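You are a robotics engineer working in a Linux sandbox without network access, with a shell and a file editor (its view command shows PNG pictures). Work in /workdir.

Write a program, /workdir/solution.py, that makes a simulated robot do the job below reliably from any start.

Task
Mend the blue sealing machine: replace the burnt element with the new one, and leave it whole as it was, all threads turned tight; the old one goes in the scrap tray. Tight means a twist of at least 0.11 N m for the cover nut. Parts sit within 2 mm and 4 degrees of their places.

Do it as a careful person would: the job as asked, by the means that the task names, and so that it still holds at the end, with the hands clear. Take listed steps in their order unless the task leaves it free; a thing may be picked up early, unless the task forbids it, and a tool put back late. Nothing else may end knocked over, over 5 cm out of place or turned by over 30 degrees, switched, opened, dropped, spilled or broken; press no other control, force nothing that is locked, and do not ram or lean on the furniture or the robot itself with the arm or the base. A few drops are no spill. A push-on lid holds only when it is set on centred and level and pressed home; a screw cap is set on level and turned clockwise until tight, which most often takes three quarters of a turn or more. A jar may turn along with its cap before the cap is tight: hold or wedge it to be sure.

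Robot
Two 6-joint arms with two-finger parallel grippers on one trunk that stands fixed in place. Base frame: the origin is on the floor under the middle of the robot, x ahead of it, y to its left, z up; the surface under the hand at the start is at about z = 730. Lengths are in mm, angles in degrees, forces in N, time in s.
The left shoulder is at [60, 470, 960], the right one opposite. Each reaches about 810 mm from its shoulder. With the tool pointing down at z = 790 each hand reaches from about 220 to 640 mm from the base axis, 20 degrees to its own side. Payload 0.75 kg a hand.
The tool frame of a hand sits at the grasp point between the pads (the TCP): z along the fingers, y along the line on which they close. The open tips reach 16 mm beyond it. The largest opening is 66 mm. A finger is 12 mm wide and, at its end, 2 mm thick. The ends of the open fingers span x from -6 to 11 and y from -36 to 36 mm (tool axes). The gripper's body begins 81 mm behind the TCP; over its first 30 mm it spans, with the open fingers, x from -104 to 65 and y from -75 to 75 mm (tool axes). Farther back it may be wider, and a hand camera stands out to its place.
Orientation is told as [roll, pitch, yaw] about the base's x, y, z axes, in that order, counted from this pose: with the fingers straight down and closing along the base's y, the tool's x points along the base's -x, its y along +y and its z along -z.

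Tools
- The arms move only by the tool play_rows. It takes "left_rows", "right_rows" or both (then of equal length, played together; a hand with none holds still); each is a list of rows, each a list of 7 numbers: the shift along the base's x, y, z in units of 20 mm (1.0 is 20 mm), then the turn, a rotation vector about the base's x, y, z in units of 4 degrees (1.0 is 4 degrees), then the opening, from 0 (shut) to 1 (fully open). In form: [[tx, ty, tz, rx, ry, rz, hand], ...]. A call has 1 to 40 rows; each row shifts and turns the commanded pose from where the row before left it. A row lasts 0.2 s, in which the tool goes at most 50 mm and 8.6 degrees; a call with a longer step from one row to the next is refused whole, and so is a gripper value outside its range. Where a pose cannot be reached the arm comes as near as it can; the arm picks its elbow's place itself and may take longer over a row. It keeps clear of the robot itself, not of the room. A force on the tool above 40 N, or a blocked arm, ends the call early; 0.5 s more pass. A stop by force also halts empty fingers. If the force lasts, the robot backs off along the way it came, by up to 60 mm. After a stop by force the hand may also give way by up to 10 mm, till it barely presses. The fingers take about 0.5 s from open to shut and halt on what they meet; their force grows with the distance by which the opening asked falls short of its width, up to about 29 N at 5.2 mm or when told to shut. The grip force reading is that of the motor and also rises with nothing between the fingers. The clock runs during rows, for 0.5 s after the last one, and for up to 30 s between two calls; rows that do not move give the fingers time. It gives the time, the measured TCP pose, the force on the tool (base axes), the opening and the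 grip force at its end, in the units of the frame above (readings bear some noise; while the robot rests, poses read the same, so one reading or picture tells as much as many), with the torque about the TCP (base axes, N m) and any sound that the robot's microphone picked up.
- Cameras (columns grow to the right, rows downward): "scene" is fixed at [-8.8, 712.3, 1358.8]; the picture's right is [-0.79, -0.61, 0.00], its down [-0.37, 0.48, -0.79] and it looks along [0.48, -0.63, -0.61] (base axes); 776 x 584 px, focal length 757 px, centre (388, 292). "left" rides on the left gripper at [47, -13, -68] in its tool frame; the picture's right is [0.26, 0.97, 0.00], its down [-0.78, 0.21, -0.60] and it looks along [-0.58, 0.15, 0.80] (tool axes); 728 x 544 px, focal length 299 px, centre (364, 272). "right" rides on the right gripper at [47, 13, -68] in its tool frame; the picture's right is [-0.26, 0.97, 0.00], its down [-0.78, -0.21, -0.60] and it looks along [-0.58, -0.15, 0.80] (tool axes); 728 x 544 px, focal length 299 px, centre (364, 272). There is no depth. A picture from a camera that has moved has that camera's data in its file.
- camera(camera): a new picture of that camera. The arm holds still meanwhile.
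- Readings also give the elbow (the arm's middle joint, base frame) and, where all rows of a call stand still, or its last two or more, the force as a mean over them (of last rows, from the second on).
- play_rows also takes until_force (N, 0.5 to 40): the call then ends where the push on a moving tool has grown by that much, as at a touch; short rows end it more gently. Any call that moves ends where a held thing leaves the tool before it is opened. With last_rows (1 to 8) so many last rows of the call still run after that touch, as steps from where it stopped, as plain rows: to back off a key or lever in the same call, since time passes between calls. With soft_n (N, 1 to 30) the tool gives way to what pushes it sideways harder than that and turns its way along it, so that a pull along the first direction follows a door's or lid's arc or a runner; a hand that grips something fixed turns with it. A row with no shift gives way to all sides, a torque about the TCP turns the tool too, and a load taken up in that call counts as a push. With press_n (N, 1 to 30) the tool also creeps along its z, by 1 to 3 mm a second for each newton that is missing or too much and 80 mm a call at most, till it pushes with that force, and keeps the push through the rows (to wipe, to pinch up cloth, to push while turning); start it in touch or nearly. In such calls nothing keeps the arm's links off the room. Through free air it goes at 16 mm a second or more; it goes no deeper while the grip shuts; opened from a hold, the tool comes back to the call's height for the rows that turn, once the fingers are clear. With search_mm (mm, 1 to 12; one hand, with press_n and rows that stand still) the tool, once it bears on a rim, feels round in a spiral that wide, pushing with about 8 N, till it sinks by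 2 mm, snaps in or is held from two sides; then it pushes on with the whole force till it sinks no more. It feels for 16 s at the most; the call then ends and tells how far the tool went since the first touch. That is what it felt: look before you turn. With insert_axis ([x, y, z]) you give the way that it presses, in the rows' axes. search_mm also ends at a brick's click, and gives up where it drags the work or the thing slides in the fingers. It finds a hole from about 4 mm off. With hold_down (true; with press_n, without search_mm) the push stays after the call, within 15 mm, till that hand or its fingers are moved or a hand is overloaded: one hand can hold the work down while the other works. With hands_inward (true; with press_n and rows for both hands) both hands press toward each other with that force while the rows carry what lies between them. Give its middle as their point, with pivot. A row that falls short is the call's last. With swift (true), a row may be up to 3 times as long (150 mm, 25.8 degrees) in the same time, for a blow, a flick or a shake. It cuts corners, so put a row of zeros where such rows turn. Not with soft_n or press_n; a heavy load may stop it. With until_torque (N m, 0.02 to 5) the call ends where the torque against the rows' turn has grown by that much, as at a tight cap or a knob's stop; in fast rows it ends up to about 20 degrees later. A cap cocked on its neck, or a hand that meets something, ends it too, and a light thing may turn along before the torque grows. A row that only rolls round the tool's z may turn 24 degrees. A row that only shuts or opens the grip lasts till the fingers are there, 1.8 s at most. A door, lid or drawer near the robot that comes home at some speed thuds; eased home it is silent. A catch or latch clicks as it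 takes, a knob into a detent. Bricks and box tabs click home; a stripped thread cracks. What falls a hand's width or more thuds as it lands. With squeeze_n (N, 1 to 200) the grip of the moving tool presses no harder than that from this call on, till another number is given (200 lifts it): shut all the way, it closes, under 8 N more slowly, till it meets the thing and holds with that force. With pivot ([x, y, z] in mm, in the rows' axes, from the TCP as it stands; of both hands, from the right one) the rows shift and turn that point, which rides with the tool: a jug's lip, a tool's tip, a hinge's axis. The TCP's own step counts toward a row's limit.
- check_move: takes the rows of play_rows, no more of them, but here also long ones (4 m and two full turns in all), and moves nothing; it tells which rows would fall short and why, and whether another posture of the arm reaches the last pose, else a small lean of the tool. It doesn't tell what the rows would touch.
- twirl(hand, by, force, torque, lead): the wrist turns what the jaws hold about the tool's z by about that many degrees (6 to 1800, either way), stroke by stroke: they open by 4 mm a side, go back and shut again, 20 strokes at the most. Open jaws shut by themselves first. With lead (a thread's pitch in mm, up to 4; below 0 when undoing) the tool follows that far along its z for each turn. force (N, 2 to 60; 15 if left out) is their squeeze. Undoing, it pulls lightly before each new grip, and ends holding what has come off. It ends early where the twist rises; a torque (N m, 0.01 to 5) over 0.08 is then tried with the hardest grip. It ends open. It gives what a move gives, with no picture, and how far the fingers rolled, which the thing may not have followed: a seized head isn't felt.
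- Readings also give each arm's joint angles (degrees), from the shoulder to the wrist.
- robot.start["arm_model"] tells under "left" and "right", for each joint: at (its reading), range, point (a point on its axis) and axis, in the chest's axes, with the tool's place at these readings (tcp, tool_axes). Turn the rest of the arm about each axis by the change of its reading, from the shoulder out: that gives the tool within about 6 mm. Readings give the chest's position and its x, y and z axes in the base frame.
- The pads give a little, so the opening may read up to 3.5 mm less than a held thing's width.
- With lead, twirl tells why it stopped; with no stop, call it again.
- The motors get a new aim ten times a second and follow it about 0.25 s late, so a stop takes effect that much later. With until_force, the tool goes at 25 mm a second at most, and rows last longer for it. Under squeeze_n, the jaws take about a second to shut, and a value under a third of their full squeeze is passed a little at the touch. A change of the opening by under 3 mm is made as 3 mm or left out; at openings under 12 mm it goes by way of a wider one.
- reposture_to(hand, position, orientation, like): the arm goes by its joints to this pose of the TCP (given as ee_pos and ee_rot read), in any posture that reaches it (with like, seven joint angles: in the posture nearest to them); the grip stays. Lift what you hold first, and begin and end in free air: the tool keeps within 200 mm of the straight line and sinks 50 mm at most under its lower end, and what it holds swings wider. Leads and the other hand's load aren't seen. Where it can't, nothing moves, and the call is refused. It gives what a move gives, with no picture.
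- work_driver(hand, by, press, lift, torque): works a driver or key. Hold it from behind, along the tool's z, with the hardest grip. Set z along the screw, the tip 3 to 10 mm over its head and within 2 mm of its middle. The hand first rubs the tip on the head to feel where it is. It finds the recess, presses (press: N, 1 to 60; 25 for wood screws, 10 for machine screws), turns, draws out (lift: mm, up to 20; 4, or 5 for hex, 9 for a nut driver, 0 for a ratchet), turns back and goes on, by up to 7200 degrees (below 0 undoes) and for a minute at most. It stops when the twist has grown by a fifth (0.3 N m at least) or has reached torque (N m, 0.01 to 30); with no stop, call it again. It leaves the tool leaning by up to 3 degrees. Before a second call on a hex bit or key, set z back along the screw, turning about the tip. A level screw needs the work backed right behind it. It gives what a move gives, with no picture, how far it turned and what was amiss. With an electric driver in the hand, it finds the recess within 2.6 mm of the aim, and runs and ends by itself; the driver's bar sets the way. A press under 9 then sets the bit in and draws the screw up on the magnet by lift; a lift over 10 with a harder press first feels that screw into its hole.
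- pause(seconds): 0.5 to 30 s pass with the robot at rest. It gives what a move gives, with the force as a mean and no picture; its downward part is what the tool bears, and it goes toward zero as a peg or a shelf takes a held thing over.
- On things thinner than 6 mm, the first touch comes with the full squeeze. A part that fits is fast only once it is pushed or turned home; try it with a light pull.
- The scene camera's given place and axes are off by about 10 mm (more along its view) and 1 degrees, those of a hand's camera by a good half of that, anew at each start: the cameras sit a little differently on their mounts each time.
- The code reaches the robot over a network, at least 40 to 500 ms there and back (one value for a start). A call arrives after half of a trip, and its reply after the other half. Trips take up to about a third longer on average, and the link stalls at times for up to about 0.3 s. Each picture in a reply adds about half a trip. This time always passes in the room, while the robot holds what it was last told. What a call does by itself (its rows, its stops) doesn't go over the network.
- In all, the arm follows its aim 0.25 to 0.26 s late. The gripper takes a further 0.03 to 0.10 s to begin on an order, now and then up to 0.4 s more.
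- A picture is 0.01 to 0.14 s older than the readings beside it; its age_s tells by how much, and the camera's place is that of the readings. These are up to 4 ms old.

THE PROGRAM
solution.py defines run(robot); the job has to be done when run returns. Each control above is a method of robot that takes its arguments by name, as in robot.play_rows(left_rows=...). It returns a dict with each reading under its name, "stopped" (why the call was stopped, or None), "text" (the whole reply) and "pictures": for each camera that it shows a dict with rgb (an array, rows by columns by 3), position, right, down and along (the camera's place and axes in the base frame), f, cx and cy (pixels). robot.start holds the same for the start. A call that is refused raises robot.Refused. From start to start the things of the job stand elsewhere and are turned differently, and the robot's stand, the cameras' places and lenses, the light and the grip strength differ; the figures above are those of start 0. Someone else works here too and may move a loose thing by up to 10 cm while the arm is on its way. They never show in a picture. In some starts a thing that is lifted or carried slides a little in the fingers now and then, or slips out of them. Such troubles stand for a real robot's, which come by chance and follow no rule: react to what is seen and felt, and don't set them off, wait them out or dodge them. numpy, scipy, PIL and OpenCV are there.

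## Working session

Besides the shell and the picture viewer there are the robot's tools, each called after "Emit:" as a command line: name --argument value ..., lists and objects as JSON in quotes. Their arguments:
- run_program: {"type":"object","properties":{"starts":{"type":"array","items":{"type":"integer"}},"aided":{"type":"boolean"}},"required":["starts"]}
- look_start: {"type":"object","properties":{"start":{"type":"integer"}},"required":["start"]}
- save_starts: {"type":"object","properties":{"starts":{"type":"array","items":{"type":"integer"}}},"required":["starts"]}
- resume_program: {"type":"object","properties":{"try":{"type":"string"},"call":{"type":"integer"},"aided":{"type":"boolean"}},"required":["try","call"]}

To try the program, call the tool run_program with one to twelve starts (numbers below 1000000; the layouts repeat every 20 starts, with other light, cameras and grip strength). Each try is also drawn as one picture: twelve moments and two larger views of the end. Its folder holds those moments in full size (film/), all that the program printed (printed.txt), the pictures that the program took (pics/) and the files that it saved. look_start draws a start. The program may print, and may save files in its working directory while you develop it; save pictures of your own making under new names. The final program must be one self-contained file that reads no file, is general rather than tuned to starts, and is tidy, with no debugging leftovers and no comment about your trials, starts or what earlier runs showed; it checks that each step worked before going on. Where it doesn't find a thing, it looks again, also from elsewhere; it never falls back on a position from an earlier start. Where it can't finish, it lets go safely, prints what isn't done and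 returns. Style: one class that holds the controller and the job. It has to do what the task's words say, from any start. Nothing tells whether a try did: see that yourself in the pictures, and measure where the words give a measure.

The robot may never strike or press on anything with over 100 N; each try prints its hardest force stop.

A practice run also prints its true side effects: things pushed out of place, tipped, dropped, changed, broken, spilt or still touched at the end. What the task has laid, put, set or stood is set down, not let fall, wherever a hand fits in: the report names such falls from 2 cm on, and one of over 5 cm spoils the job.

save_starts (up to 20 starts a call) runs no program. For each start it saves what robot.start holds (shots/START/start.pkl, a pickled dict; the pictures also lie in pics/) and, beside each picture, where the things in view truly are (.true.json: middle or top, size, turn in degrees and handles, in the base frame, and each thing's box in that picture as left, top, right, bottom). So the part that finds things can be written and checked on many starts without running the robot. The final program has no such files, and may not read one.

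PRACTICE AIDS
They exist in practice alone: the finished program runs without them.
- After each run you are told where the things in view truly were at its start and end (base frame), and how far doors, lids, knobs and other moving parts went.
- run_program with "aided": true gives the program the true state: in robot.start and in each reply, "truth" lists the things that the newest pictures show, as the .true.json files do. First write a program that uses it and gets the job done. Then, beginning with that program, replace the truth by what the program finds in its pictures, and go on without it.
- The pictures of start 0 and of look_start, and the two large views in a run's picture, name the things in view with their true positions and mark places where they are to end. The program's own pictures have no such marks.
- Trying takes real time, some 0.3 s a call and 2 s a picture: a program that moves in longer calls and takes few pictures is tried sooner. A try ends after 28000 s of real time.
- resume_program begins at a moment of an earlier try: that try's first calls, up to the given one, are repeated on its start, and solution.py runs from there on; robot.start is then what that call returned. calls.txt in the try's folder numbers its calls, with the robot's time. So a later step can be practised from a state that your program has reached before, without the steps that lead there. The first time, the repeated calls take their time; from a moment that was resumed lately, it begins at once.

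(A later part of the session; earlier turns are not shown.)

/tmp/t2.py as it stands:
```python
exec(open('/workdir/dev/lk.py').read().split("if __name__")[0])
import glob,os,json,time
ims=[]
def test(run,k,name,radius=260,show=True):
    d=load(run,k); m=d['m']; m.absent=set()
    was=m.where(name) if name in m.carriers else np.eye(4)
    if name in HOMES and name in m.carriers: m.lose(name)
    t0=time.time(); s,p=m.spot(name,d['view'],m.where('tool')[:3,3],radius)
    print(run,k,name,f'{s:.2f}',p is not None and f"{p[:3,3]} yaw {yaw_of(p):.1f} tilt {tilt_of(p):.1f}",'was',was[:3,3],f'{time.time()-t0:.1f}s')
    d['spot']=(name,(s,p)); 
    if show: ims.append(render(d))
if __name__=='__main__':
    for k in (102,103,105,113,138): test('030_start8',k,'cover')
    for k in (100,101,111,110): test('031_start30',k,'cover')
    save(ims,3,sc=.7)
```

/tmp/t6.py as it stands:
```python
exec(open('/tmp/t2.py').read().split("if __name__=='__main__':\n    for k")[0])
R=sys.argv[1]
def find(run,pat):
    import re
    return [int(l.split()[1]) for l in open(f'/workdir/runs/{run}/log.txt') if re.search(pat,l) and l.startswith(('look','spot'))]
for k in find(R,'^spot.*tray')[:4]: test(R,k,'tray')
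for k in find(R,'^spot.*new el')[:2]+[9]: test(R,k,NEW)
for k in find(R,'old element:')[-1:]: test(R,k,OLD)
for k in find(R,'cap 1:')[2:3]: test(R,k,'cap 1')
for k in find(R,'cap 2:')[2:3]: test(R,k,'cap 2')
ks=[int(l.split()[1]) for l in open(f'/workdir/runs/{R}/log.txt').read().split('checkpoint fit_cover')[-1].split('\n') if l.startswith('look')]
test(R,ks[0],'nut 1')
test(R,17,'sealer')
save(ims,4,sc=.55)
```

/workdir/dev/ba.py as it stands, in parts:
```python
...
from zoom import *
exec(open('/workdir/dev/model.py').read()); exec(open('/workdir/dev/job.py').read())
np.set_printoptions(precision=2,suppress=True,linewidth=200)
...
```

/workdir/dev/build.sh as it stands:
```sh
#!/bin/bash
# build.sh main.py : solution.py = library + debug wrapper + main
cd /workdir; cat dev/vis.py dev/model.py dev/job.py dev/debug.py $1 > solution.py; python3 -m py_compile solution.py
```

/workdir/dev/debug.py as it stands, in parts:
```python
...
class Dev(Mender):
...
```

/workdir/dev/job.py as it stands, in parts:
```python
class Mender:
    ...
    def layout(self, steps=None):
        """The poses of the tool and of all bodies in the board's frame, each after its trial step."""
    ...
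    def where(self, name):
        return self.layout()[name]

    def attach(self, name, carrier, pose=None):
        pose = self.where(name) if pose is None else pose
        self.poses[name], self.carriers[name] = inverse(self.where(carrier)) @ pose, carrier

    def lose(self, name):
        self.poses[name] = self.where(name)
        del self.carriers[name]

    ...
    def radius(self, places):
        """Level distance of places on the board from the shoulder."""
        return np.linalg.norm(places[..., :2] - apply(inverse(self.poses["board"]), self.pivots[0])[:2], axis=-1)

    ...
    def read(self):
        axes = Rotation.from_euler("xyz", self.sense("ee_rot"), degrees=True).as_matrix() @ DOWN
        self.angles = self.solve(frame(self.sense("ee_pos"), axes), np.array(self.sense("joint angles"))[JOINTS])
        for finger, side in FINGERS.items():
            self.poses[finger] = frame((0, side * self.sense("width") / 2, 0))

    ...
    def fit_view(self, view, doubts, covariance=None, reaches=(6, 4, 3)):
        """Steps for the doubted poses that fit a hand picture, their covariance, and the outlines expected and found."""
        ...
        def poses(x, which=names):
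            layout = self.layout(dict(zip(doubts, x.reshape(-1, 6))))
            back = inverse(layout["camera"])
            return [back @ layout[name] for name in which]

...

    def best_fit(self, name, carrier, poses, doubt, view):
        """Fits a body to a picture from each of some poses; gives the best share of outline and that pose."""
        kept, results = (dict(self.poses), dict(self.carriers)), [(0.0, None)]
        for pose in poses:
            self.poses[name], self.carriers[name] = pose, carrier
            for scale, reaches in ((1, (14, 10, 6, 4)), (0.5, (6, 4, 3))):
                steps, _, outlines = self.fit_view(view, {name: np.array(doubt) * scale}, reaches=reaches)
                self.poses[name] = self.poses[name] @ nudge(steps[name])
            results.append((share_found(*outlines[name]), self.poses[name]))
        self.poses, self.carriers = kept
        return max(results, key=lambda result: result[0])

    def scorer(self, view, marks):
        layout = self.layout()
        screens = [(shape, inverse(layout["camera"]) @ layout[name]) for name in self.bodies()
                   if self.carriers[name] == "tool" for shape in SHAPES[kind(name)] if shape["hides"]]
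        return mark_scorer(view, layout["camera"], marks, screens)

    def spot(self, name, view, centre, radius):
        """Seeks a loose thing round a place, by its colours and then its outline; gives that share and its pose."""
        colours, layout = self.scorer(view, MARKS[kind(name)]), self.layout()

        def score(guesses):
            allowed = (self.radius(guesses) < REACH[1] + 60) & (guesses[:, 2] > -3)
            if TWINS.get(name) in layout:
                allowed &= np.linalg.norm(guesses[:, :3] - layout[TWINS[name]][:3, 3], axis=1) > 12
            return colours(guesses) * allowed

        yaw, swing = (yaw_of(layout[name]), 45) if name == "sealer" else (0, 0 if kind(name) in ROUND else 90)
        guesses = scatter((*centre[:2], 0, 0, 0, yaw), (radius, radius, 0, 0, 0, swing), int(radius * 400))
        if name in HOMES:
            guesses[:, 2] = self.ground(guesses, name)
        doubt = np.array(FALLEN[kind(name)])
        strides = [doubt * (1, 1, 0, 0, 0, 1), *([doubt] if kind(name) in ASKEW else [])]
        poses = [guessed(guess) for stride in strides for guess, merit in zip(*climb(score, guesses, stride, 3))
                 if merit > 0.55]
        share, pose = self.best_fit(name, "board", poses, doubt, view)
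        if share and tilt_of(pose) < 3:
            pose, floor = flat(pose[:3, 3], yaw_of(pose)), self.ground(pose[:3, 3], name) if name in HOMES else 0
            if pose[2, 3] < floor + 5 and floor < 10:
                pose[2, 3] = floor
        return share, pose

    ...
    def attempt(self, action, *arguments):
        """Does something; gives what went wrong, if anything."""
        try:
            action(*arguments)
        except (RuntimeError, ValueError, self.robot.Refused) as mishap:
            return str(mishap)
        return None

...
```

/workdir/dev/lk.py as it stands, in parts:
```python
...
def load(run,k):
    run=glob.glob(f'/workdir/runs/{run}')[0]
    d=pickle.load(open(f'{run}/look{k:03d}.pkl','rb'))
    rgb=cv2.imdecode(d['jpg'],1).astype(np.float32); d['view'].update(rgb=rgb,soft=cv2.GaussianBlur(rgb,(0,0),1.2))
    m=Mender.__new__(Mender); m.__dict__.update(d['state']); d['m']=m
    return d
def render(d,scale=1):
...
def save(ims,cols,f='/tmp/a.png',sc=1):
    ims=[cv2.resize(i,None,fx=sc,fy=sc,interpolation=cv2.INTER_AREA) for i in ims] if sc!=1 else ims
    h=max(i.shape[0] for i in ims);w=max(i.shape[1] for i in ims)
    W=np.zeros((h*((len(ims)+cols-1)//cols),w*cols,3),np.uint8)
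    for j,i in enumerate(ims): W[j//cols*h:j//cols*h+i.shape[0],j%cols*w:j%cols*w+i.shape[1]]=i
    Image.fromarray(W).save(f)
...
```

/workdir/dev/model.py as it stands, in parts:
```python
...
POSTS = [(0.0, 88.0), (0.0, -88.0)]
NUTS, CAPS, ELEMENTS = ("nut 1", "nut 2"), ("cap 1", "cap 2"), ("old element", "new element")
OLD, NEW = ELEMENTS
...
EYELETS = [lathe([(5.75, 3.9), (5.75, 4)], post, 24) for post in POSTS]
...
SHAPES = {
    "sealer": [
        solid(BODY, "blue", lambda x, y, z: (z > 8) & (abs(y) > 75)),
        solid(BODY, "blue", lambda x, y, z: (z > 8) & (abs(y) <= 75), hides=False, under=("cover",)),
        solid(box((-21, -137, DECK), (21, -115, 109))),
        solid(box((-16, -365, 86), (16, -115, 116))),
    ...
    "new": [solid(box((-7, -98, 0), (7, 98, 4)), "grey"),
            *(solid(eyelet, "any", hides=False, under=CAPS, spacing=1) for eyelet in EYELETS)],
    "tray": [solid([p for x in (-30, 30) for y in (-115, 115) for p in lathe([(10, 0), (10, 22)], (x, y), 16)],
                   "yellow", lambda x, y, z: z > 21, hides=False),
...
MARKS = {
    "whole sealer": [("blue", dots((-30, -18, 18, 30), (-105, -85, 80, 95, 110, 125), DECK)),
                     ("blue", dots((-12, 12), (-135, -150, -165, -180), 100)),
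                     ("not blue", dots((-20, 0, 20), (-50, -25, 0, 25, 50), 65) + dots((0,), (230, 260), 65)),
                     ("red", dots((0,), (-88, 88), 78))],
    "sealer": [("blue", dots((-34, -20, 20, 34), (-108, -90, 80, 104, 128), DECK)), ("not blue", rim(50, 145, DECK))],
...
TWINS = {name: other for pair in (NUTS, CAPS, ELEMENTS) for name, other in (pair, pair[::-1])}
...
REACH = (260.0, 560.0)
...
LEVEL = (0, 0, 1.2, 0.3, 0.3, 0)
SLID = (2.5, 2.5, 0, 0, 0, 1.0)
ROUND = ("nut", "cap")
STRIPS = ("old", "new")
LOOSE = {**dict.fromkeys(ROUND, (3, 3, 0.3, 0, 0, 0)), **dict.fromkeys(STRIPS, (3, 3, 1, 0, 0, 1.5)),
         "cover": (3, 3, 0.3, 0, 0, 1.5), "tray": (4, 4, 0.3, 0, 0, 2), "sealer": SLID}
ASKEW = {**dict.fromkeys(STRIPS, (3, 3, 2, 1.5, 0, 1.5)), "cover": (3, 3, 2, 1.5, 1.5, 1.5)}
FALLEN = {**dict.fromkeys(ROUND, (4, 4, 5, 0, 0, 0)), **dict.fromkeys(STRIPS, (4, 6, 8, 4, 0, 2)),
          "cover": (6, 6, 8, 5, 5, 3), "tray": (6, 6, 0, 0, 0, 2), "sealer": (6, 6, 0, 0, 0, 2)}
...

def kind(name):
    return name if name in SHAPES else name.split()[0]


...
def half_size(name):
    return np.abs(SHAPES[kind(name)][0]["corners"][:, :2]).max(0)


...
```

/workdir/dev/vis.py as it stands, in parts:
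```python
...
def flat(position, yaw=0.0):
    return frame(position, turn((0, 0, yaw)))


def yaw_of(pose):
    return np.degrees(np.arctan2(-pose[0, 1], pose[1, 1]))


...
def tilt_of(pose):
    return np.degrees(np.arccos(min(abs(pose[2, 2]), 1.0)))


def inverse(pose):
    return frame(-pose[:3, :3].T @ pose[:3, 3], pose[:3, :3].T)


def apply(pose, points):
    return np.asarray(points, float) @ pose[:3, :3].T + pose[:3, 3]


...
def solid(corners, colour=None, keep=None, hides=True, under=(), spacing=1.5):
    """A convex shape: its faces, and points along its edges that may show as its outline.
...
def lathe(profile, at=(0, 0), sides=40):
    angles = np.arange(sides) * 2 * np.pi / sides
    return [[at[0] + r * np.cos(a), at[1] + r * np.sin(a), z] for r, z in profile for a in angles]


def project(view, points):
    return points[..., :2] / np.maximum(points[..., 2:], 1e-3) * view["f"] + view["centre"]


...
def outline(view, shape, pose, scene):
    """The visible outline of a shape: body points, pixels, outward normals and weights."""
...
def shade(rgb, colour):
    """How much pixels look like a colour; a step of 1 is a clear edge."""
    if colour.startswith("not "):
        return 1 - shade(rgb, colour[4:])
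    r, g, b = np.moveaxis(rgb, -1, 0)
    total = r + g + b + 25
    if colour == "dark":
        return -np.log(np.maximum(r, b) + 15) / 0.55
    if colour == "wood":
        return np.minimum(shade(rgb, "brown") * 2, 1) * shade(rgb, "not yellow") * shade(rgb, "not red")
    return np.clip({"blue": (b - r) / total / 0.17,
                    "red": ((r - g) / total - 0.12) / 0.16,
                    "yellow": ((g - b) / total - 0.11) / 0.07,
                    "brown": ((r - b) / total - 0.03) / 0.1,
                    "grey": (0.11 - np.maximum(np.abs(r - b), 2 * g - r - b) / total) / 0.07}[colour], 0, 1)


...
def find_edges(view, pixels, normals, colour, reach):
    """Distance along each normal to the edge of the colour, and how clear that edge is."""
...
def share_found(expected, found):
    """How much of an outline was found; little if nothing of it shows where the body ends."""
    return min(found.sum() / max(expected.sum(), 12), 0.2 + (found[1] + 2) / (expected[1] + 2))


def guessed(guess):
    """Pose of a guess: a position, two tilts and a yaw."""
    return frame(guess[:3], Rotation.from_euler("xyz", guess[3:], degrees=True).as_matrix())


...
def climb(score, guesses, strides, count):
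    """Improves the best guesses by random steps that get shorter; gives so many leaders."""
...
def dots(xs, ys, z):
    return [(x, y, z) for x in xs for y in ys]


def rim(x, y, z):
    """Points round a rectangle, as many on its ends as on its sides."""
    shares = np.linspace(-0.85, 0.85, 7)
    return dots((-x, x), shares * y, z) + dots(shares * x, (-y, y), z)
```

```bash
cd /workdir; cat > /tmp/t8.py <<'EOF'
exec(open('/tmp/t2.py').read().split("if __name__=='__main__':\n    for k")[0])
for R,k in (('031_start22',14),('031_start22',15),('031_start30',13)):
    d=load(R,k); m=d['m']; v=d['view']; m.absent=set()
    p=d['spot'][1][1]
    s,r=m.best_fit(NEW,'board',[p],LOOSE['new'],v)
    m.attach(NEW,'board',r)
    for dz in (0,):
        st,_,o=m.fit_view(v,{'board':LEVEL,'sealer':SLID,NEW:LOOSE['new']})
        print(s,r[:3,3],st,o[NEW],share_found(*o[NEW]))
    P=inverse(m.where('camera'))@r
    for sh in SHAPES['new']:
        pts,pix,nor,w=outline(v,sh,P,[])
        g,c=find_edges(v,pix,nor,sh['colour'],3)
        print(len(pts),w.sum())
        for lab,sel in (('x+',pts[:,0]>6.9),('x-',pts[:,0]<-6.9),('y+',pts[:,1]>97.9),('y-',pts[:,1]<-97.9),('all',pts[:,0]<99)):
            if sel.any(): print('  ',lab,sel.sum(),'gap',np.percentile(g[sel],[10,50,90]),'clear',c[sel].mean().round(2))
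    d['spot']=(NEW,(s,r)); im=render(d,4)
    c=project(v,apply(P,[(0,-105,0),(0,105,0)]))*4
    x0,y0=(c.min(0)-50).clip(0).astype(int); x1,y1=(c.max(0)+50).astype(int)
    ims.append(im[y0:y1,x0:x1])
save(ims,1)
EOF
python3 /tmp/t8.py
```

```text
0.588327607793723 [-114.29  110.04   14.95] {'board': array([ 0.  , -0.  ,  2.17, -0.29, -0.13,  0.  ]), 'sealer': array([ 1.13, -0.08,  0.  , -0.  ,  0.  ,  0.1 ]), 'new element': array([ 0.  ,  0.01, -0.41,  0.  , -0.  , -0.01])} (array([152.15,  30.17,   4.53]), array([128.87,  10.25,   1.78])) 0.5809246091557401
288 145.02204102519477
   x+ 131 gap [-0.21 -0.14 -0.09] clear 0.96
   x- 137 gap [-0.2  -0.13 -0.06] clear 0.96
   y+ 13 gap [-0.12  0.5   0.57] clear 0.96
   y- 13 gap [-0.23  0.2   0.32] clear 0.97
   all 288 gap [-0.2  -0.13 -0.03] clear 0.96
50 19.161225420073986
   all 50 gap [-4.38 -2.95  1.62] clear 0.99
50 22.194821558821406
   all 50 gap [-4.83 -3.99  2.95] clear 0.99
0.7593884406754938 [-113.58  107.55   11.72] {'board': array([ 0.  , -0.  ,  1.02, -0.05, -0.22,  0.  ]), 'sealer': array([2.16, 0.01, 0.  , 0.  , 0.  , 0.15]), 'new element': array([ 0.33, -0.76, -2.18,  0.  , -0.  ,  0.  ])} (array([195.13,  34.66,  13.32]), array([174.8 ,  16.94,   8.43])) 0.7166868305036274
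288 191.6394454965085
   x+ 131 gap [-0.44 -0.37 -0.3 ] clear 0.96
   x- 137 gap [-0.44 -0.33 -0.18] clear 0.98
   y+ 13 gap [-4.58 -0.29  5.71] clear 0.24
   y- 13 gap [-0.2  -0.04  0.04] clear 0.99
   all 288 gap [-0.44 -0.34 -0.2 ] clear 0.94
50 23.274283318087683
   all 50 gap [-3.89  2.42  4.05] clear 0.67
50 28.726958309619675
   all 50 gap [-4.56  0.19  2.14] clear 1.0
0.9482311524324307 [-114.92  110.17   13.33] {'board': array([ 0.  ,  0.  , -0.11, -0.14, -0.24, -0.  ]), 'sealer': array([ 0.19,  0.07, -0.  , -0.  , -0.  ,  0.02]), 'new element': array([ 0.06,  0.07,  0.8 , -0.  , -0.  , -0.  ])} (array([190.65,  33.71,  14.68]), array([182.13,  28.54,  12.84])) 0.9350704116386137
288 188.46812172845014
   x+ 131 gap [-0.92 -0.66 -0.45] clear 0.97
   x- 137 gap [-0.99 -0.66 -0.38] clear 0.98
   y+ 13 gap [-0.35  0.02  0.17] clear 1.0
   y- 13 gap [-0.78 -0.01  0.04] clear 0.95
   all 288 gap [-0.94 -0.64 -0.36] clear 0.98
50 28.318144518192852
   all 50 gap [-0.79  0.42  1.71] clear 1.0
50 22.538454990250994
   all 50 gap [-3.5  -0.16  0.54] clear 1.0
```

View /tmp/a.png

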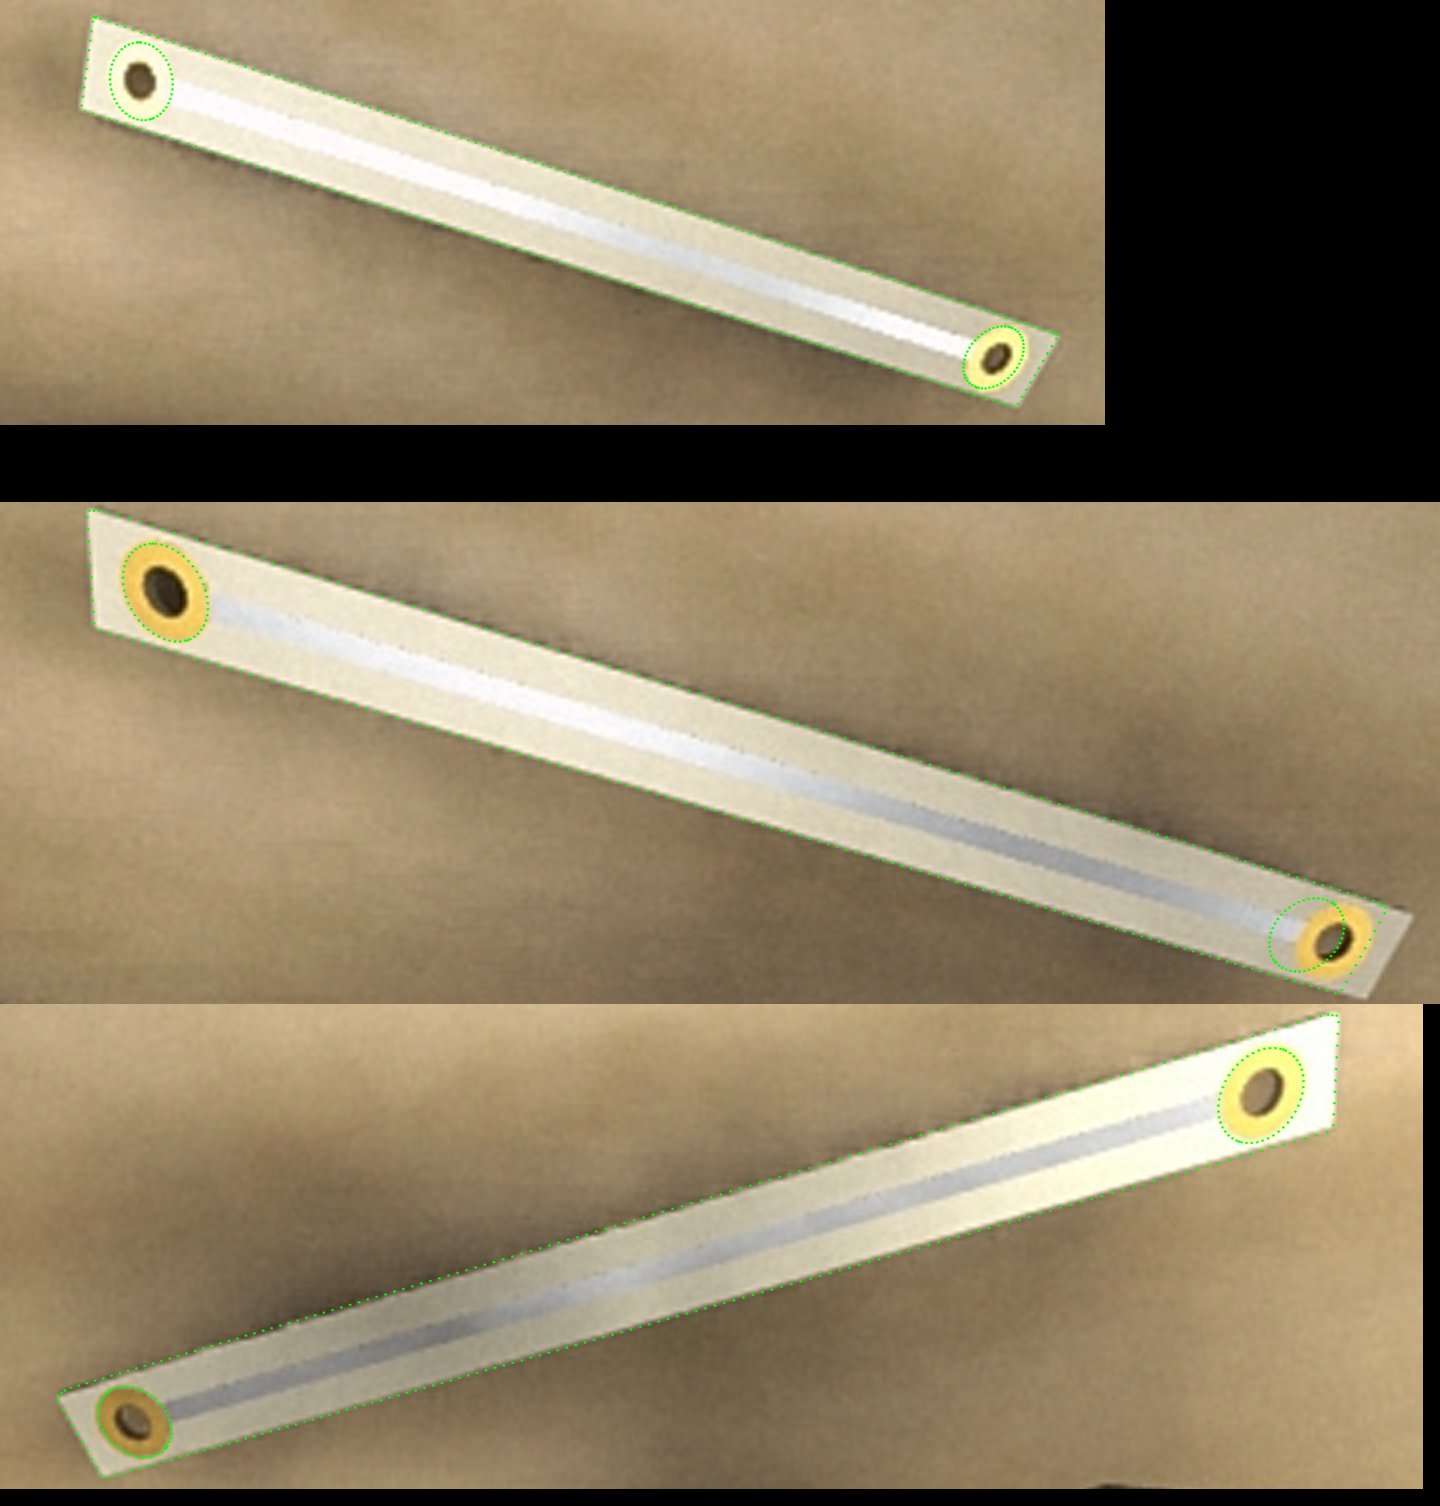

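```bash
cd /workdir; grep -n -A2 '"new": \[solid' dev/old/c6/model.py; grep -n '"old": \[(' -A3 dev/old/c6/model.py; python3 - <<'EOF'
s=open('dev/model.py').read()
s=s.replace('''            *(solid(eyelet, "any", hides=False, under=CAPS, spacing=1) for eyelet in EYELETS)],
''','''            *(solid(eyelet, "yellow", hides=False, under=CAPS, spacing=1.5) for eyelet in EYELETS),
            *(solid(lathe([(2.85, 3.9), (2.85, 4)], post, 20), "dark", hides=False, under=(NEW,), spacing=0.7)
              for post in POSTS)],
''')
open('dev/model.py','w').write(s)
EOF
python3 /tmp/t7.py | grep -v "^0"
```

```text
48:    "new": [solid(box((-7, -98, 0), (7, 98, 4)), "grey"),
49-            *(solid(eyelet, "brown", hides=False, under=CAPS, spacing=1) for eyelet in EYELETS)],
50-    "tray": [solid([p for x in (-30, 30) for y in (-115, 115) for p in lathe([(10, 0), (10, 22)], (x, y), 16)],
65:    "old": [("not wood", dots((-3, 3), range(-75, 76, 15), 4)), ("not grey", rim(13, 105, 4)),
66-            ("yellow", dots((-4, 4), (-88, 88), 4))],
67-    "new": [("grey", dots((-3, 3), range(-75, 76, 15), 4)), ("not grey", dots((-13, 13), range(-90, 91, 20), 4)),
68-            ("grey", dots((-3, 3), (-78, 78), 4)), ("not grey", dots((-3, 3), (-104, -88, 88, 104), 4))],
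    14 ['0.61 [-114.59  108.39    1.88]', '0.65 [-114.92  109.32    9.19]', '0.87 [-115.22  110.15   15.36]']
    15 ['0.75 [-113.89  105.75    4.14]', '0.75 [-114.33  107.18    7.83]', '0.97 [-115.29  110.25   15.5 ]']
    12 ['0.73 [-113.44  115.73    1.15]', '0.76 [-113.92  112.55    7.91]', '0.88 [-114.28  110.17   13.02]']
    13 ['0.67 [-111.77  114.67    0.74]', '0.76 [-114.72  109.74   13.37]', '0.74 [-114.75  109.73   13.5 ]']
    14 ['0.61 [-113.81  108.18    1.96]', '0.61 [-114.04  108.99    8.37]', '0.84 [-114.32  110.01   15.8 ]']
    15 ['0.77 [-112.16  103.74    3.35]', '0.80 [-112.87  105.68    7.5 ]', '0.97 [-114.62  109.71   16.59]']
    14 ['0.52 [-113.14  118.39    1.4 ]', '0.65 [-113.54  110.32    8.25]', '0.84 [-113.91  110.92   14.22]']
    15 ['0.77 [-111.8   105.45    1.87]', '0.80 [-112.6   107.13    5.94]', '0.94 [-114.62  110.74   15.07]']
    12 ['0.64 [-114.99  115.73    1.6 ]', '0.90 [-115.63  110.15   12.43]', '0.90 [-115.68  109.89   13.31]']
    13 ['0.80 [-112.7   114.7     0.36]', '0.85 [-115.83  109.27   13.36]', '0.85 [-115.86  109.26   13.47]']
    12 ['0.56 [-114.32  115.78    1.96]', '0.58 [-114.66  112.54    8.6 ]', '0.86 [-114.91  110.21   13.35]']
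    13 ['0.80 [-112.58  115.08    1.5 ]', '0.83 [-113.27  113.64    4.99]', '0.93 [-115.21  110.18   13.6 ]']
    15 ['0.62 [-114.11  108.61    1.14]', '0.65 [-114.62  109.4     8.47]', '0.88 [-115.01  109.98   13.96]']
    16 ['0.68 [-111.57  103.97    0.81]', '0.71 [-112.55  105.82    5.13]', '0.86 [-114.98  109.67   14.49]']
    14 ['0.61 [-114.39  107.83    1.7 ]', '0.61 [-114.62  108.6     8.26]', '0.85 [-114.92  109.68   16.43]']
    15 ['0.75 [-111.9   103.66    2.91]', '0.79 [-112.73  105.83    7.69]', '0.96 [-114.62  109.93   17.31]']
```

```bash
cd /workdir; python3 - <<'EOF'
s=open('dev/vis.py').read()
s=s.replace('''                    "brown": ((r - b) / total - 0.03) / 0.1,
''','''                    "brown": ((r - b) / total - 0.03) / 0.1,
                    "dim": (125 - np.maximum(r, b)) / 30,
''')
open('dev/vis.py','w').write(s)
s=open('dev/model.py').read()
s=s.replace('''    "old": [("not wood", dots((-3, 3), range(-75, 76, 15), 4)), ("not grey", rim(13, 105, 4)),
''','''    "old": [("dim", dots((-3, 3), range(-75, 76, 15), 4)), ("not dim", rim(13, 105, 4)),
''')
a=s.index('FALLEN = '); b=s.index('HELD = ')
s=s[:a]+s[b:]+''
s=s.replace('''

def kind(name):''','''# The ways in which a thing that is sought may lie: how high over the ground, and how far from that it may be.
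LYING = {**dict.fromkeys(ROUND, [(0, (4, 4, 5, 0, 0, 0))]),
         **dict.fromkeys(STRIPS, [(0, (4, 6, 2, 0, 0, 2)), (14, (4, 6, 2, 0, 0, 2)), (5, (4, 6, 8, 4, 0, 2))]),
         **dict.fromkeys(("tray", "sealer"), [(0, (6, 6, 0, 0, 0, 2))]),
         "cover": [(0, (6, 6, 2, 0, 0, 3)), (0, (6, 6, 8, 5, 5, 3))]}


def kind(name):''')
open('dev/model.py','w').write(s)
s=open('dev/job.py').read()
a=s.index('        doubt = np.array(FALLEN[kind(name)])'); b=s.index('        if share and tilt_of(pose) < 3:')
s=s[:a]+'''        share, pose = 0.0, None
        for rise, doubt in LYING[kind(name)]:
            strides = np.multiply(doubt, (1, 1, doubt[3] > 0, 1, 1, 1))
            best = climb(score, guesses + (0, 0, rise, 0, 0, 0), strides, 4 if doubt[3] else 2)
            found = self.best_fit(name, "board", [guessed(g) for g, merit in zip(*best) if merit > 0.55], doubt, view)
            if found[0] > share + 0.03:
                share, pose = found
'''+s[b:]
open('dev/job.py','w').write(s)
EOF
for r in 031_start22 031_start30 030_start1; do python3 /tmp/t6.py $r; done; python3 /tmp/t2.py
```

```text
031_start22 9 tray 1.00 [-119.33 -167.02    0.  ] yaw 0.2 tilt 0.0 was [0. 0. 0.] 0.6s
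031_start22 10 tray 0.00 False was [0. 0. 0.] 0.5s
031_start22 11 tray 0.70 [-120.3  -170.17    0.  ] yaw 0.2 tilt 0.0 was [0. 0. 0.] 0.7s
031_start22 12 tray 0.70 [-119.34 -170.14    0.  ] yaw 0.1 tilt 0.0 was [0. 0. 0.] 0.7s
031_start22 14 new element 0.84 [-114.32  110.     15.94] yaw 0.1 tilt 0.0 was [0. 0. 0.] 3.7s
031_start22 15 new element 0.97 [-114.63  109.71   16.62] yaw 0.0 tilt 0.0 was [0. 0. 0.] 3.6s
031_start22 9 new element 0.84 [-114.22  110.19   14.44] yaw 0.1 tilt 0.0 was [0. 0. 0.] 3.7s
031_start22 78 old element 0.96 [-117.48 -172.07    3.29] yaw 0.1 tilt 0.0 was [-119.04 -171.37    3.45] 3.1s
031_start22 85 cap 1 1.00 [-77.04  16.55   0.  ] yaw 0.0 tilt 0.0 was [-77.72  16.64   0.06] 0.5s
031_start22 91 cap 2 1.00 [-79.18 144.43   0.  ] yaw -0.0 tilt 0.0 was [-79.44 144.14   0.07] 0.4s
031_start22 104 nut 1 0.91 [-74.2   59.52   0.  ] yaw -0.0 tilt 0.0 was [-75.04  59.43  -0.03] 0.6s
031_start22 17 sealer 0.85 [0.73 0.51 0.  ] yaw 0.1 tilt 0.0 was [ 0. -0. -0.] 1.0s
031_start30 9 tray 0.88 [-119.69 -166.07    0.  ] yaw -0.2 tilt 0.0 was [0. 0. 0.] 0.9s
031_start30 10 tray 0.97 [-119.95 -169.96    0.  ] yaw 0.1 tilt 0.0 was [0. 0. 0.] 0.8s
031_start30 12 new element 0.86 [-114.9   110.24   13.21] yaw 0.0 tilt 0.0 was [0. 0. 0.] 3.1s
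031_start30 13 new element 0.93 [-115.21  110.18   13.61] yaw 0.1 tilt 0.0 was [0. 0. 0.] 3.6s
031_start30 9 new element 0.86 [-114.59  110.69   14.01] yaw -0.0 tilt 0.0 was [0. 0. 0.] 2.9s
031_start30 77 old element 0.76 [-118.97 -171.35    3.69] yaw -0.2 tilt 0.0 was [-119.99 -169.61    3.67] 3.0s
031_start30 84 cap 1 0.92 [-80.49 101.24   2.91] yaw -0.0 tilt 0.0 was [-78.53  19.48   0.04] 0.5s
031_start30 90 cap 2 0.95 [-80.33 102.61   0.  ] yaw -0.0 tilt 0.0 was [-80.92 102.18  -0.03] 0.5s
031_start30 1 nut 1 0.86 [ 24.92 -36.33  61.61] yaw -0.0 tilt 0.0 was [-28.  42.  59.] 0.6s
031_start30 17 sealer 0.73 [-0.09  0.09  0.  ] yaw 0.1 tilt 0.0 was [ 0.16  0.19 -0.  ] 0.9s
030_start1 9 tray 1.00 [-120.36 -167.62    0.  ] yaw 0.2 tilt 0.0 was [0. 0. 0.] 0.7s
030_start1 10 tray 0.00 False was [0. 0. 0.] 0.6s
030_start1 11 tray 0.92 [-120.3 -173.     0. ] yaw 0.3 tilt 0.0 was [0. 0. 0.] 0.8s
030_start1 12 tray 0.78 [-120.13 -170.3     0.  ] yaw 0.1 tilt 0.0 was [0. 0. 0.] 0.8s
030_start1 14 new element 0.87 [-115.23  110.13   15.49] yaw 0.1 tilt 0.0 was [0. 0. 0.] 3.7s
030_start1 15 new element 0.97 [-115.29  110.25   15.5 ] yaw 0.0 tilt 0.0 was [0. 0. 0.] 3.6s
030_start1 9 new element 0.87 [-115.3   110.32   13.74] yaw 0.1 tilt 0.0 was [0. 0. 0.] 3.9s
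030_start1 80 old element 0.92 [-118.75 -171.98    3.42] yaw 0.7 tilt 0.0 was [-119.57 -171.92    3.55] 3.6s
030_start1 87 cap 1 1.00 [-78.43  19.9    0.  ] yaw 0.0 tilt 0.0 was [-78.64  19.58   0.08] 0.6s
030_start1 93 cap 2 1.00 [-88.05 -16.21   0.  ] yaw 0.0 tilt 0.0 was [-88.18 -16.81   0.02] 0.6s
030_start1 112 nut 1 1.00 [-74.29 103.67   0.45] yaw 0.0 tilt 0.0 was [-74.69  59.86  -0.11] 0.6s
030_start1 17 sealer 0.83 [-0.61  0.39  0.  ] yaw -0.0 tilt 0.0 was [ 0. -0.  0.] 1.1s
030_start8 102 cover 0.89 [-5.63 -7.68 70.21] yaw 0.3 tilt 6.6 was [-5.3  -2.17  0.  ] 3.0s
030_start8 103 cover 0.92 [-5.42 -7.74 70.33] yaw 0.2 tilt 6.5 was [-5.3  -2.17  0.  ] 3.0s
030_start8 105 cover 0.92 [-5.27 -7.71 70.23] yaw 0.2 tilt 6.6 was [-5.3  -2.17  0.  ] 2.9s
030_start8 113 cover 0.34 [ -26.72 -249.32  109.54] yaw 0.9 tilt 4.0 was [-5.3  -2.17  0.  ] 2.6s
030_start8 138 cover 0.67 [81.39  7.83  7.49] yaw -10.8 tilt 17.4 was [-5.3  -2.17  0.  ] 2.3s
031_start30 100 cover 0.23 [  78.68 -357.43    0.  ] yaw -0.3 tilt 0.0 was [-100.76 -387.3     0.  ] 2.6s
031_start30 101 cover 0.39 [-147.22 -396.07   -6.47] yaw 0.4 tilt 3.7 was [-100.76 -387.3     0.  ] 2.6s
031_start30 111 cover 0.99 [-197.04 -393.79    0.  ] yaw 0.7 tilt 0.0 was [-57.67  37.71   0.  ] 2.8s
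031_start30 110 cover 0.35 [-147.56 -393.31    0.  ] yaw 0.5 tilt 0.0 was [-57.67  37.71   0.  ] 2.7s
```

```bash
cd /workdir; cat > /tmp/t9.py <<'EOF'
exec(open('/tmp/t2.py').read().split("if __name__=='__main__':\n    for k")[0])
test('030_start8',138,'cover'); test('030_start1',112,'nut 1'); test('031_start30',101,'cover'); test('031_start30',110,'cover')
d=load('030_start1',112); print({n:d['m'].where(n)[:3,3] for n in NUTS}, d['m'].todo)
save(ims,2)
EOF
python3 /tmp/t9.py
```

```text
030_start8 138 cover 0.67 [81.39  7.83  7.49] yaw -10.8 tilt 17.4 was [-5.3  -2.17  0.  ] 2.6s
030_start1 112 nut 1 1.00 [-74.29 103.67   0.45] yaw 0.0 tilt 0.0 was [-74.69  59.86  -0.11] 0.6s
031_start30 101 cover 0.39 [-147.22 -396.07   -6.47] yaw 0.4 tilt 3.7 was [-100.76 -387.3     0.  ] 2.8s
031_start30 110 cover 0.35 [-147.56 -393.31    0.  ] yaw 0.5 tilt 0.0 was [-57.67  37.71   0.  ] 2.8s
{'nut 1': array([-74.69,  59.86,  -0.11]), 'nut 2': array([-74.32, 103.41,  -0.12])} [('fit', 'nut 1'), ('tighten', 'nut 1'), ('fit', 'nut 2'), ('tighten', 'nut 2'), ('inspect', 'sealer')]
```

View /tmp/a.png

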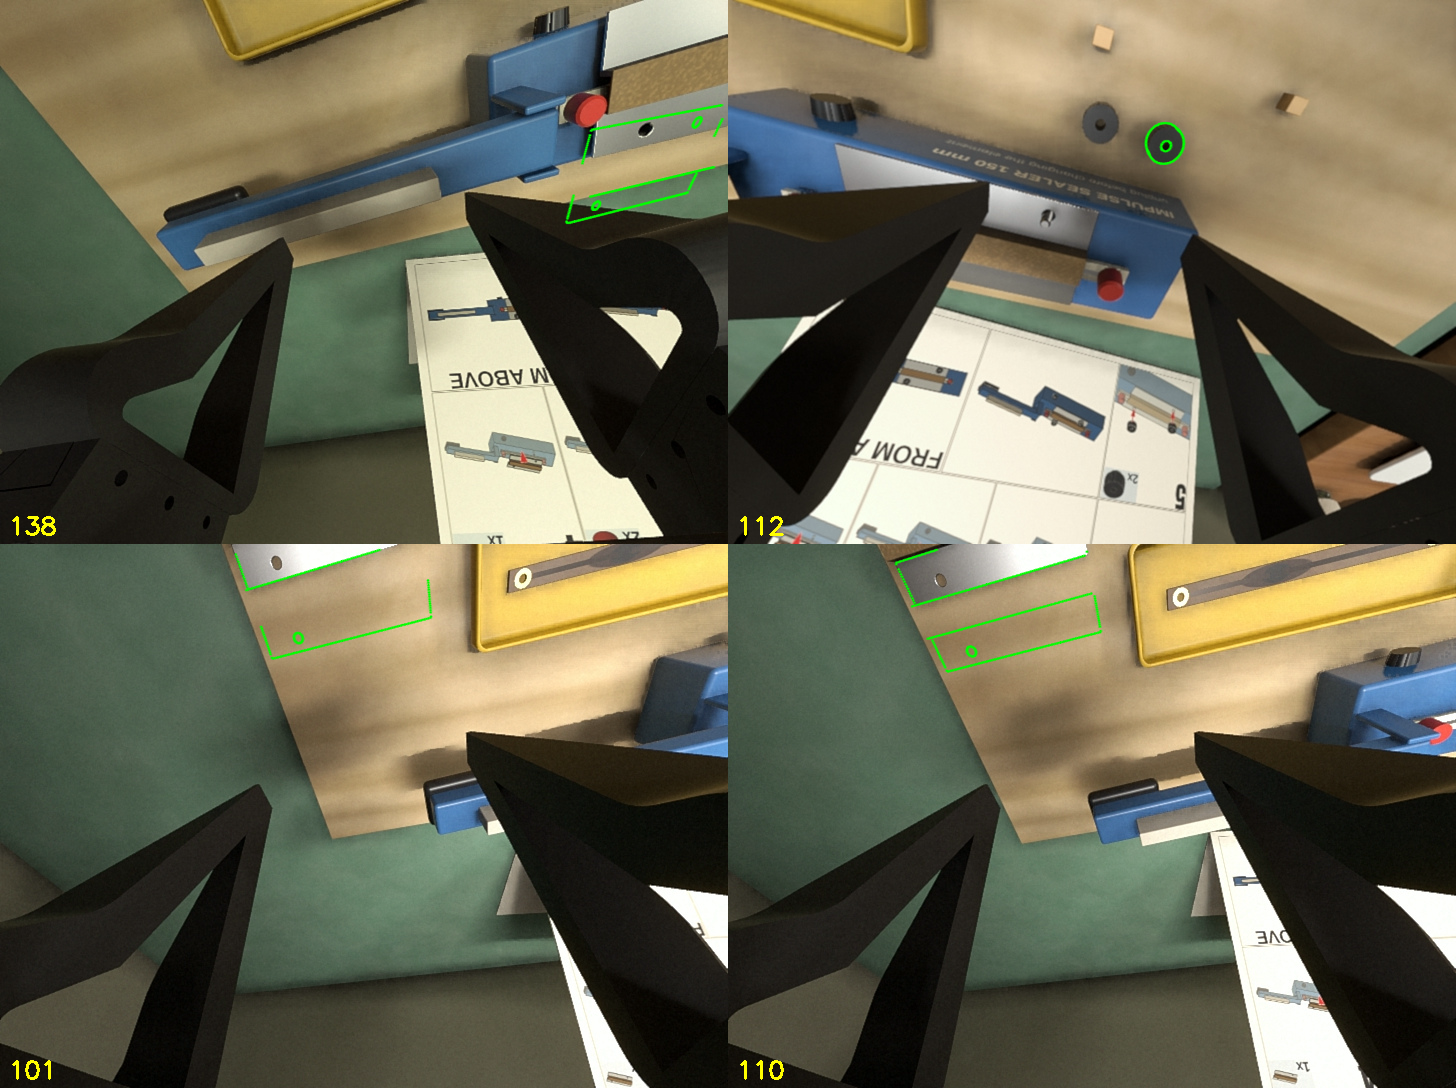

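```bash
cd /workdir; python3 - <<'EOF'
s=open('dev/job.py').read()
s=s.replace('''            results.append((share_found(*outlines[name]), self.poses[name]))
''','''            if self.free_of_twin(name, self.where(name)[:3, 3]):
                results.append((share_found(*outlines[name]), self.poses[name]))
''')
s=s.replace('''    def best_fit(self''','''    def free_of_twin(self, name, places):
        """Whether a part could be at these places without being where its like is known to be."""
        if TWINS.get(name) not in self.carriers:
            return True
        return np.linalg.norm(places - self.where(TWINS[name])[:3, 3], axis=-1) > 1.7 * half_size(name)[0]

    def best_fit(self''')
s=s.replace('''        colours, layout = self.scorer(view, MARKS[kind(name)]), self.layout()

        def score(guesses):
            allowed = (self.radius(guesses) < REACH[1] + 60) & (guesses[:, 2] > -3)
            if TWINS.get(name) in layout:
                allowed &= np.linalg.norm(guesses[:, :3] - layout[TWINS[name]][:3, 3], axis=1) > 12
            return colours(guesses) * allowed

        yaw, swing = (yaw_of(layout[name]), 45) if name == "sealer" else (0, 0 if kind(name) in ROUND else 90)
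''','''        colours = self.scorer(view, MARKS[kind(name)])

        def score(guesses):
            allowed = (self.radius(guesses) < REACH[1] + 60) & (guesses[:, 2] > -3)
            return colours(guesses) * allowed * self.free_of_twin(name, guesses[:, :3])

        yaw, swing = (yaw_of(self.where(name)), 45) if name == "sealer" else (0, 0 if kind(name) in ROUND else 90)
''')
open('dev/job.py','w').write(s)
EOF
python3 /tmp/t9.py | head -3
cat > dev/m4.py <<'EOF'


def resumed(robot):
    import glob
    for f in glob.glob("/workdir/runs/*/*.pkl"):
        if "/look" in f or not any(w in f for w in WANT):
            continue
        d = _pickle.load(open(f, "rb"))
        now = d["state"]["now"]
        if abs(now["t"] - robot.start["t"]) < 3 and np.linalg.norm(np.subtract(now[d["state"]["hand"] + "_ee_pos"], robot.start[d["state"]["hand"] + "_ee_pos"])) < 2:
            print("resumed", f)
            return Dev(robot, f[len("/workdir/runs/"):-4])
    raise SystemExit("no checkpoint")


WANT = ["030_start8/mishap1.", "031_start30/mishap1.", "031_start27/mishap1.", "031_start27/park_nut2."]


def run(robot):
    d = resumed(robot)
    if d.carriers.get("cover") == "board" and d.where("cover")[0, 3] > -40:
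        d.lose("cover")
    d.todo = d.todo[:1]
    d.attempt(d.recover)
    d.run()
EOF
bash dev/build.sh dev/m4.py; for r in 030_start8 031_start30 031_start27; do grep -E "^== (MISHAP|checkpoint mishap)" runs/$r/log.txt | head -2 | cut -c1-200; done; python3 - <<'EOF'
import pickle
for f in ["030_start8/mishap1", "031_start30/mishap1", "031_start27/mishap1", "031_start27/park_nut2"]:
    d=pickle.load(open(f'/workdir/runs/{f}.pkl','rb')); s=d['state']; print(f,d['calls'],s['now']['t'],s['todo'][0],s['carriers']['cover'],s['poses']['cover'][:3,3].round(), s['opening'], sorted(s))
EOF
```

```text
030_start8 138 cover 0.67 [81.39  7.83  7.49] yaw -10.8 tilt 17.4 was [-5.3  -2.17  0.  ] 2.5s
030_start1 112 nut 1 0.91 [-74.63  60.47   0.  ] yaw -0.0 tilt 0.0 was [-74.69  59.86  -0.11] 0.6s
031_start30 101 cover 0.39 [-147.22 -396.07   -6.47] yaw 0.4 tilt 3.7 was [-100.76 -387.3     0.  ] 2.6s
== MISHAP ('fit', 'cover') RuntimeError('a move was stopped: stopped in row 32 (right hand): the held thing left the tool; the commanded pose is now the measured one') move <- travel <- insert <- fit 
== checkpoint mishap1 434 818.1
== MISHAP ('fit', 'cover') RuntimeError('the cover is not where it was') pick <- fit <- attempt
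== checkpoint mishap1 450 807.3
== MISHAP ('park', 'cover') RuntimeError('something is in the way of the cover') put <- park <- attempt
== checkpoint mishap1 275 477.5
030_start8/mishap1 434 818.1 ('fit', 'cover') tool [ 0.  0. 20.] 0 ['aim', 'angles', 'axes', 'carriers', 'gains', 'hand', 'home', 'lag', 'level', 'mishaps', 'now', 'offsets', 'opening', 'pivots', 'poses', 'replies', 'rest', 'shares', 'spin', 'todo']
031_start30/mishap1 450 807.3 ('fit', 'cover') board [-101. -387.    0.] 34 ['aim', 'angles', 'axes', 'carriers', 'gains', 'hand', 'home', 'lag', 'level', 'mishaps', 'now', 'offsets', 'opening', 'pivots', 'poses', 'replies', 'rest', 'shares', 'spin', 'todo']
031_start27/mishap1 275 477.5 ('park', 'cover') tool [ 0.  0. 20.] 0 ['aim', 'angles', 'axes', 'carriers', 'gains', 'hand', 'home', 'lag', 'level', 'mishaps', 'now', 'offsets', 'opening', 'pivots', 'poses', 'replies', 'rest', 'shares', 'spin', 'todo']
031_start27/park_nut2 255 434.4 ('park', 'cover') sealer [-0.  0. 57.] 32 ['aim', 'angles', 'axes', 'carriers', 'gains', 'hand', 'home', 'lag', 'level', 'now', 'offsets', 'opening', 'pivots', 'poses', 'replies', 'rest', 'shares', 'spin', 'todo']
```

```bash
cd /workdir; python3 - <<'EOF'
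s=open('dev/m4.py').read()
s=s.replace('''    if d.carriers.get("cover") == "board" and d.where("cover")[0, 3] > -40:
        d.lose("cover")
''','''    d.rooms["cover"] = flat((-104, -388, 0))
''')
open('dev/m4.py','w').write(s)
EOF
bash dev/build.sh dev/m4.py
```

```text
(no output)
```

Emit:
resume_program --try "030_start8" --call 434 --aided true

```text
start 8: the program ran to its end; ended at 876 s after 30 calls; force stops 0; side effects: none; picture: runs/032_start8/film.png
truly, at the start (base frame, mm): new element middle [315.0, -50.0, 756.0], turned -90.0 degrees; non-stick cover middle [430.0, -160.0, 803.0], turned -90.0 degrees; terminal cap middle [430.0, -72.0, 815.0], turned -90.0 degrees; terminal cap middle [430.0, -248.0, 815.0], turned -90.0 degrees; cover nut middle [402.0, -118.0, 807.0], turned -90.0 degrees; cover nut middle [458.0, -202.0, 807.0], turned -90.0 degrees; burnt element middle [430.0, -160.0, 805.0], turned -90.0 degrees; scrap tray top [310.0, -330.0, 744.0], turned -90.0 degrees; sealing machine arm middle [430.0, -412.0, 843.0], turned to 178.0 degrees (shut 0.0, open 178.0); blue sealing machine middle [426.0, -160.0, 794.0], turned -90.0 degrees; scrap tray middle [310.0, -330.0, 751.0], turned -90.0 degrees; sealer repair work board middle [355.0, -180.0, 742.0], turned -90.0 degrees; sealer repair leaflet middle [691.0, -180.0, 863.0], turned -99.0 degrees
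truly, at the end (base frame, mm): new element middle [428.0, -160.0, 805.0], turned -89.0 degrees; non-stick cover middle [429.0, -160.0, 803.0], turned -89.0 degrees; terminal cap middle [427.0, -73.0, 815.0], turned -89.0 degrees; terminal cap middle [429.0, -249.0, 815.0], turned -89.0 degrees; cover nut middle [357.0, -99.0, 748.0], turned 172.0 degrees; cover nut middle [359.0, -141.0, 748.0], turned 165.0 degrees; burnt element middle [313.0, -328.0, 746.0], turned -91.0 degrees; scrap tray top [310.0, -330.0, 744.0], turned -90.0 degrees; blue sealing machine middle [424.0, -161.0, 794.0], turned -89.0 degrees; sealer repair work board middle [355.0, -180.0, 742.0], turned -90.0 degrees; sealing machine arm middle [431.0, -413.0, 843.0], turned to 178.0 degrees (shut 0.0, open 178.0); scrap tray middle [310.0, -330.0, 751.0], turned -90.0 degrees; sealer repair leaflet middle [691.0, -180.0, 863.0], turned -99.0 degrees; kitchen scale tare button middle [514.0, 445.0, 779.0], slid to -0.0 (shut 0.0, open 2.0); marker pen middle [510.0, 630.0, 769.0], turned -172.0 degrees; kitchen scale middle [600.0, 500.0, 769.0], turned -90.0 degrees
truly, parts that move: sealing machine arm turns from 0 (shut) to 178 (open) degrees: 178 at the start, 178 to 178 on the way, 178 at the end; kitchen scale tare button slides from 0 (shut) to 2 (open) mm: -0 at the start, -0 to -0 on the way, -0 at the end
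resumed /workdir/runs/030_start8/mishap1.pkl
The sealer is mended.
```

```bash
cd /workdir; grep -vE "^      \." runs/032_start8/log.txt | cut -c1-260
```

```text
spot 101 [439] cover in board of 2 0.57 [-6.58 -7.22 69.6 ] yaw 0.3 tilt 0.0
spot 102 [439] cover in board of 4 0.92 [-6.53 -7.7  70.33] yaw 0.3 tilt 7.1
look 103 [439] board:0.89/436[ 0.06 -0.   -0.05] sealer:0.85/187[-0.14 -0.01  0.01] cover:0.92/249[ 0.83  0.02 -0.25 -0.03  0.67 -0.04]
look 104 [441] board:0.88/449[ 0.1   0.12 -0.04] sealer:0.82/186[-0.17  0.13  0.03] cover:0.93/263[ 0.03  0.34 -0.1  -0.3  -0.12 -0.03]
look 105 [443] board:0.80/360[ 0.32  0.2  -0.07] sealer:0.76/55[-0.23 -0.12  0.08] cover:0.80/305[-0.29 -0.42  0.37  0.11  0.92 -0.  ]
look 106 [446] board:0.76/360[ 0.43  0.19 -0.12] sealer:0.74/55[-0.46 -0.52 -0.02] cover:0.76/305[-0.21 -0.2   0.12  0.01  0.15 -0.11]
look 107 [450] board:0.71/354[ 0.53  0.11 -0.1 ] sealer:0.65/56[-0.35 -0.01 -0.01] cover:0.71/298[ 0.04 -0.07 -0.39  0.03  0.21 -0.01]
look 108 [454] board:0.96/15[ 0.02  0.01 -0.01] sealer:0.96/15[-0.52  0.07  0.1 ] cover:0.76/244[ 0.02 -1.21  0.45 -0.02 -0.03  0.08]
look 109 [463] board:0.76/408[ 0.26  0.14 -0.07] sealer:0.76/408[-0.18 -0.13  0.07] cover:1.00/113[ 0.62  1.02 -0.47  0.13  0.01  0.23]
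   truth new(428,-160,805;-89;0) cover(429,-160,803;-89;0) cap(427,-73,815;-89;0) cap(429,-249,815;-89;0) nut(357,-99,748;172;0) nut(359,-141,748;165;0) old(313,-328,746;-91;0) sealer(424,-161,794;-89;0) tray(310,-330,751;-90;0)
== checkpoint fit_cover 463 873.0
```

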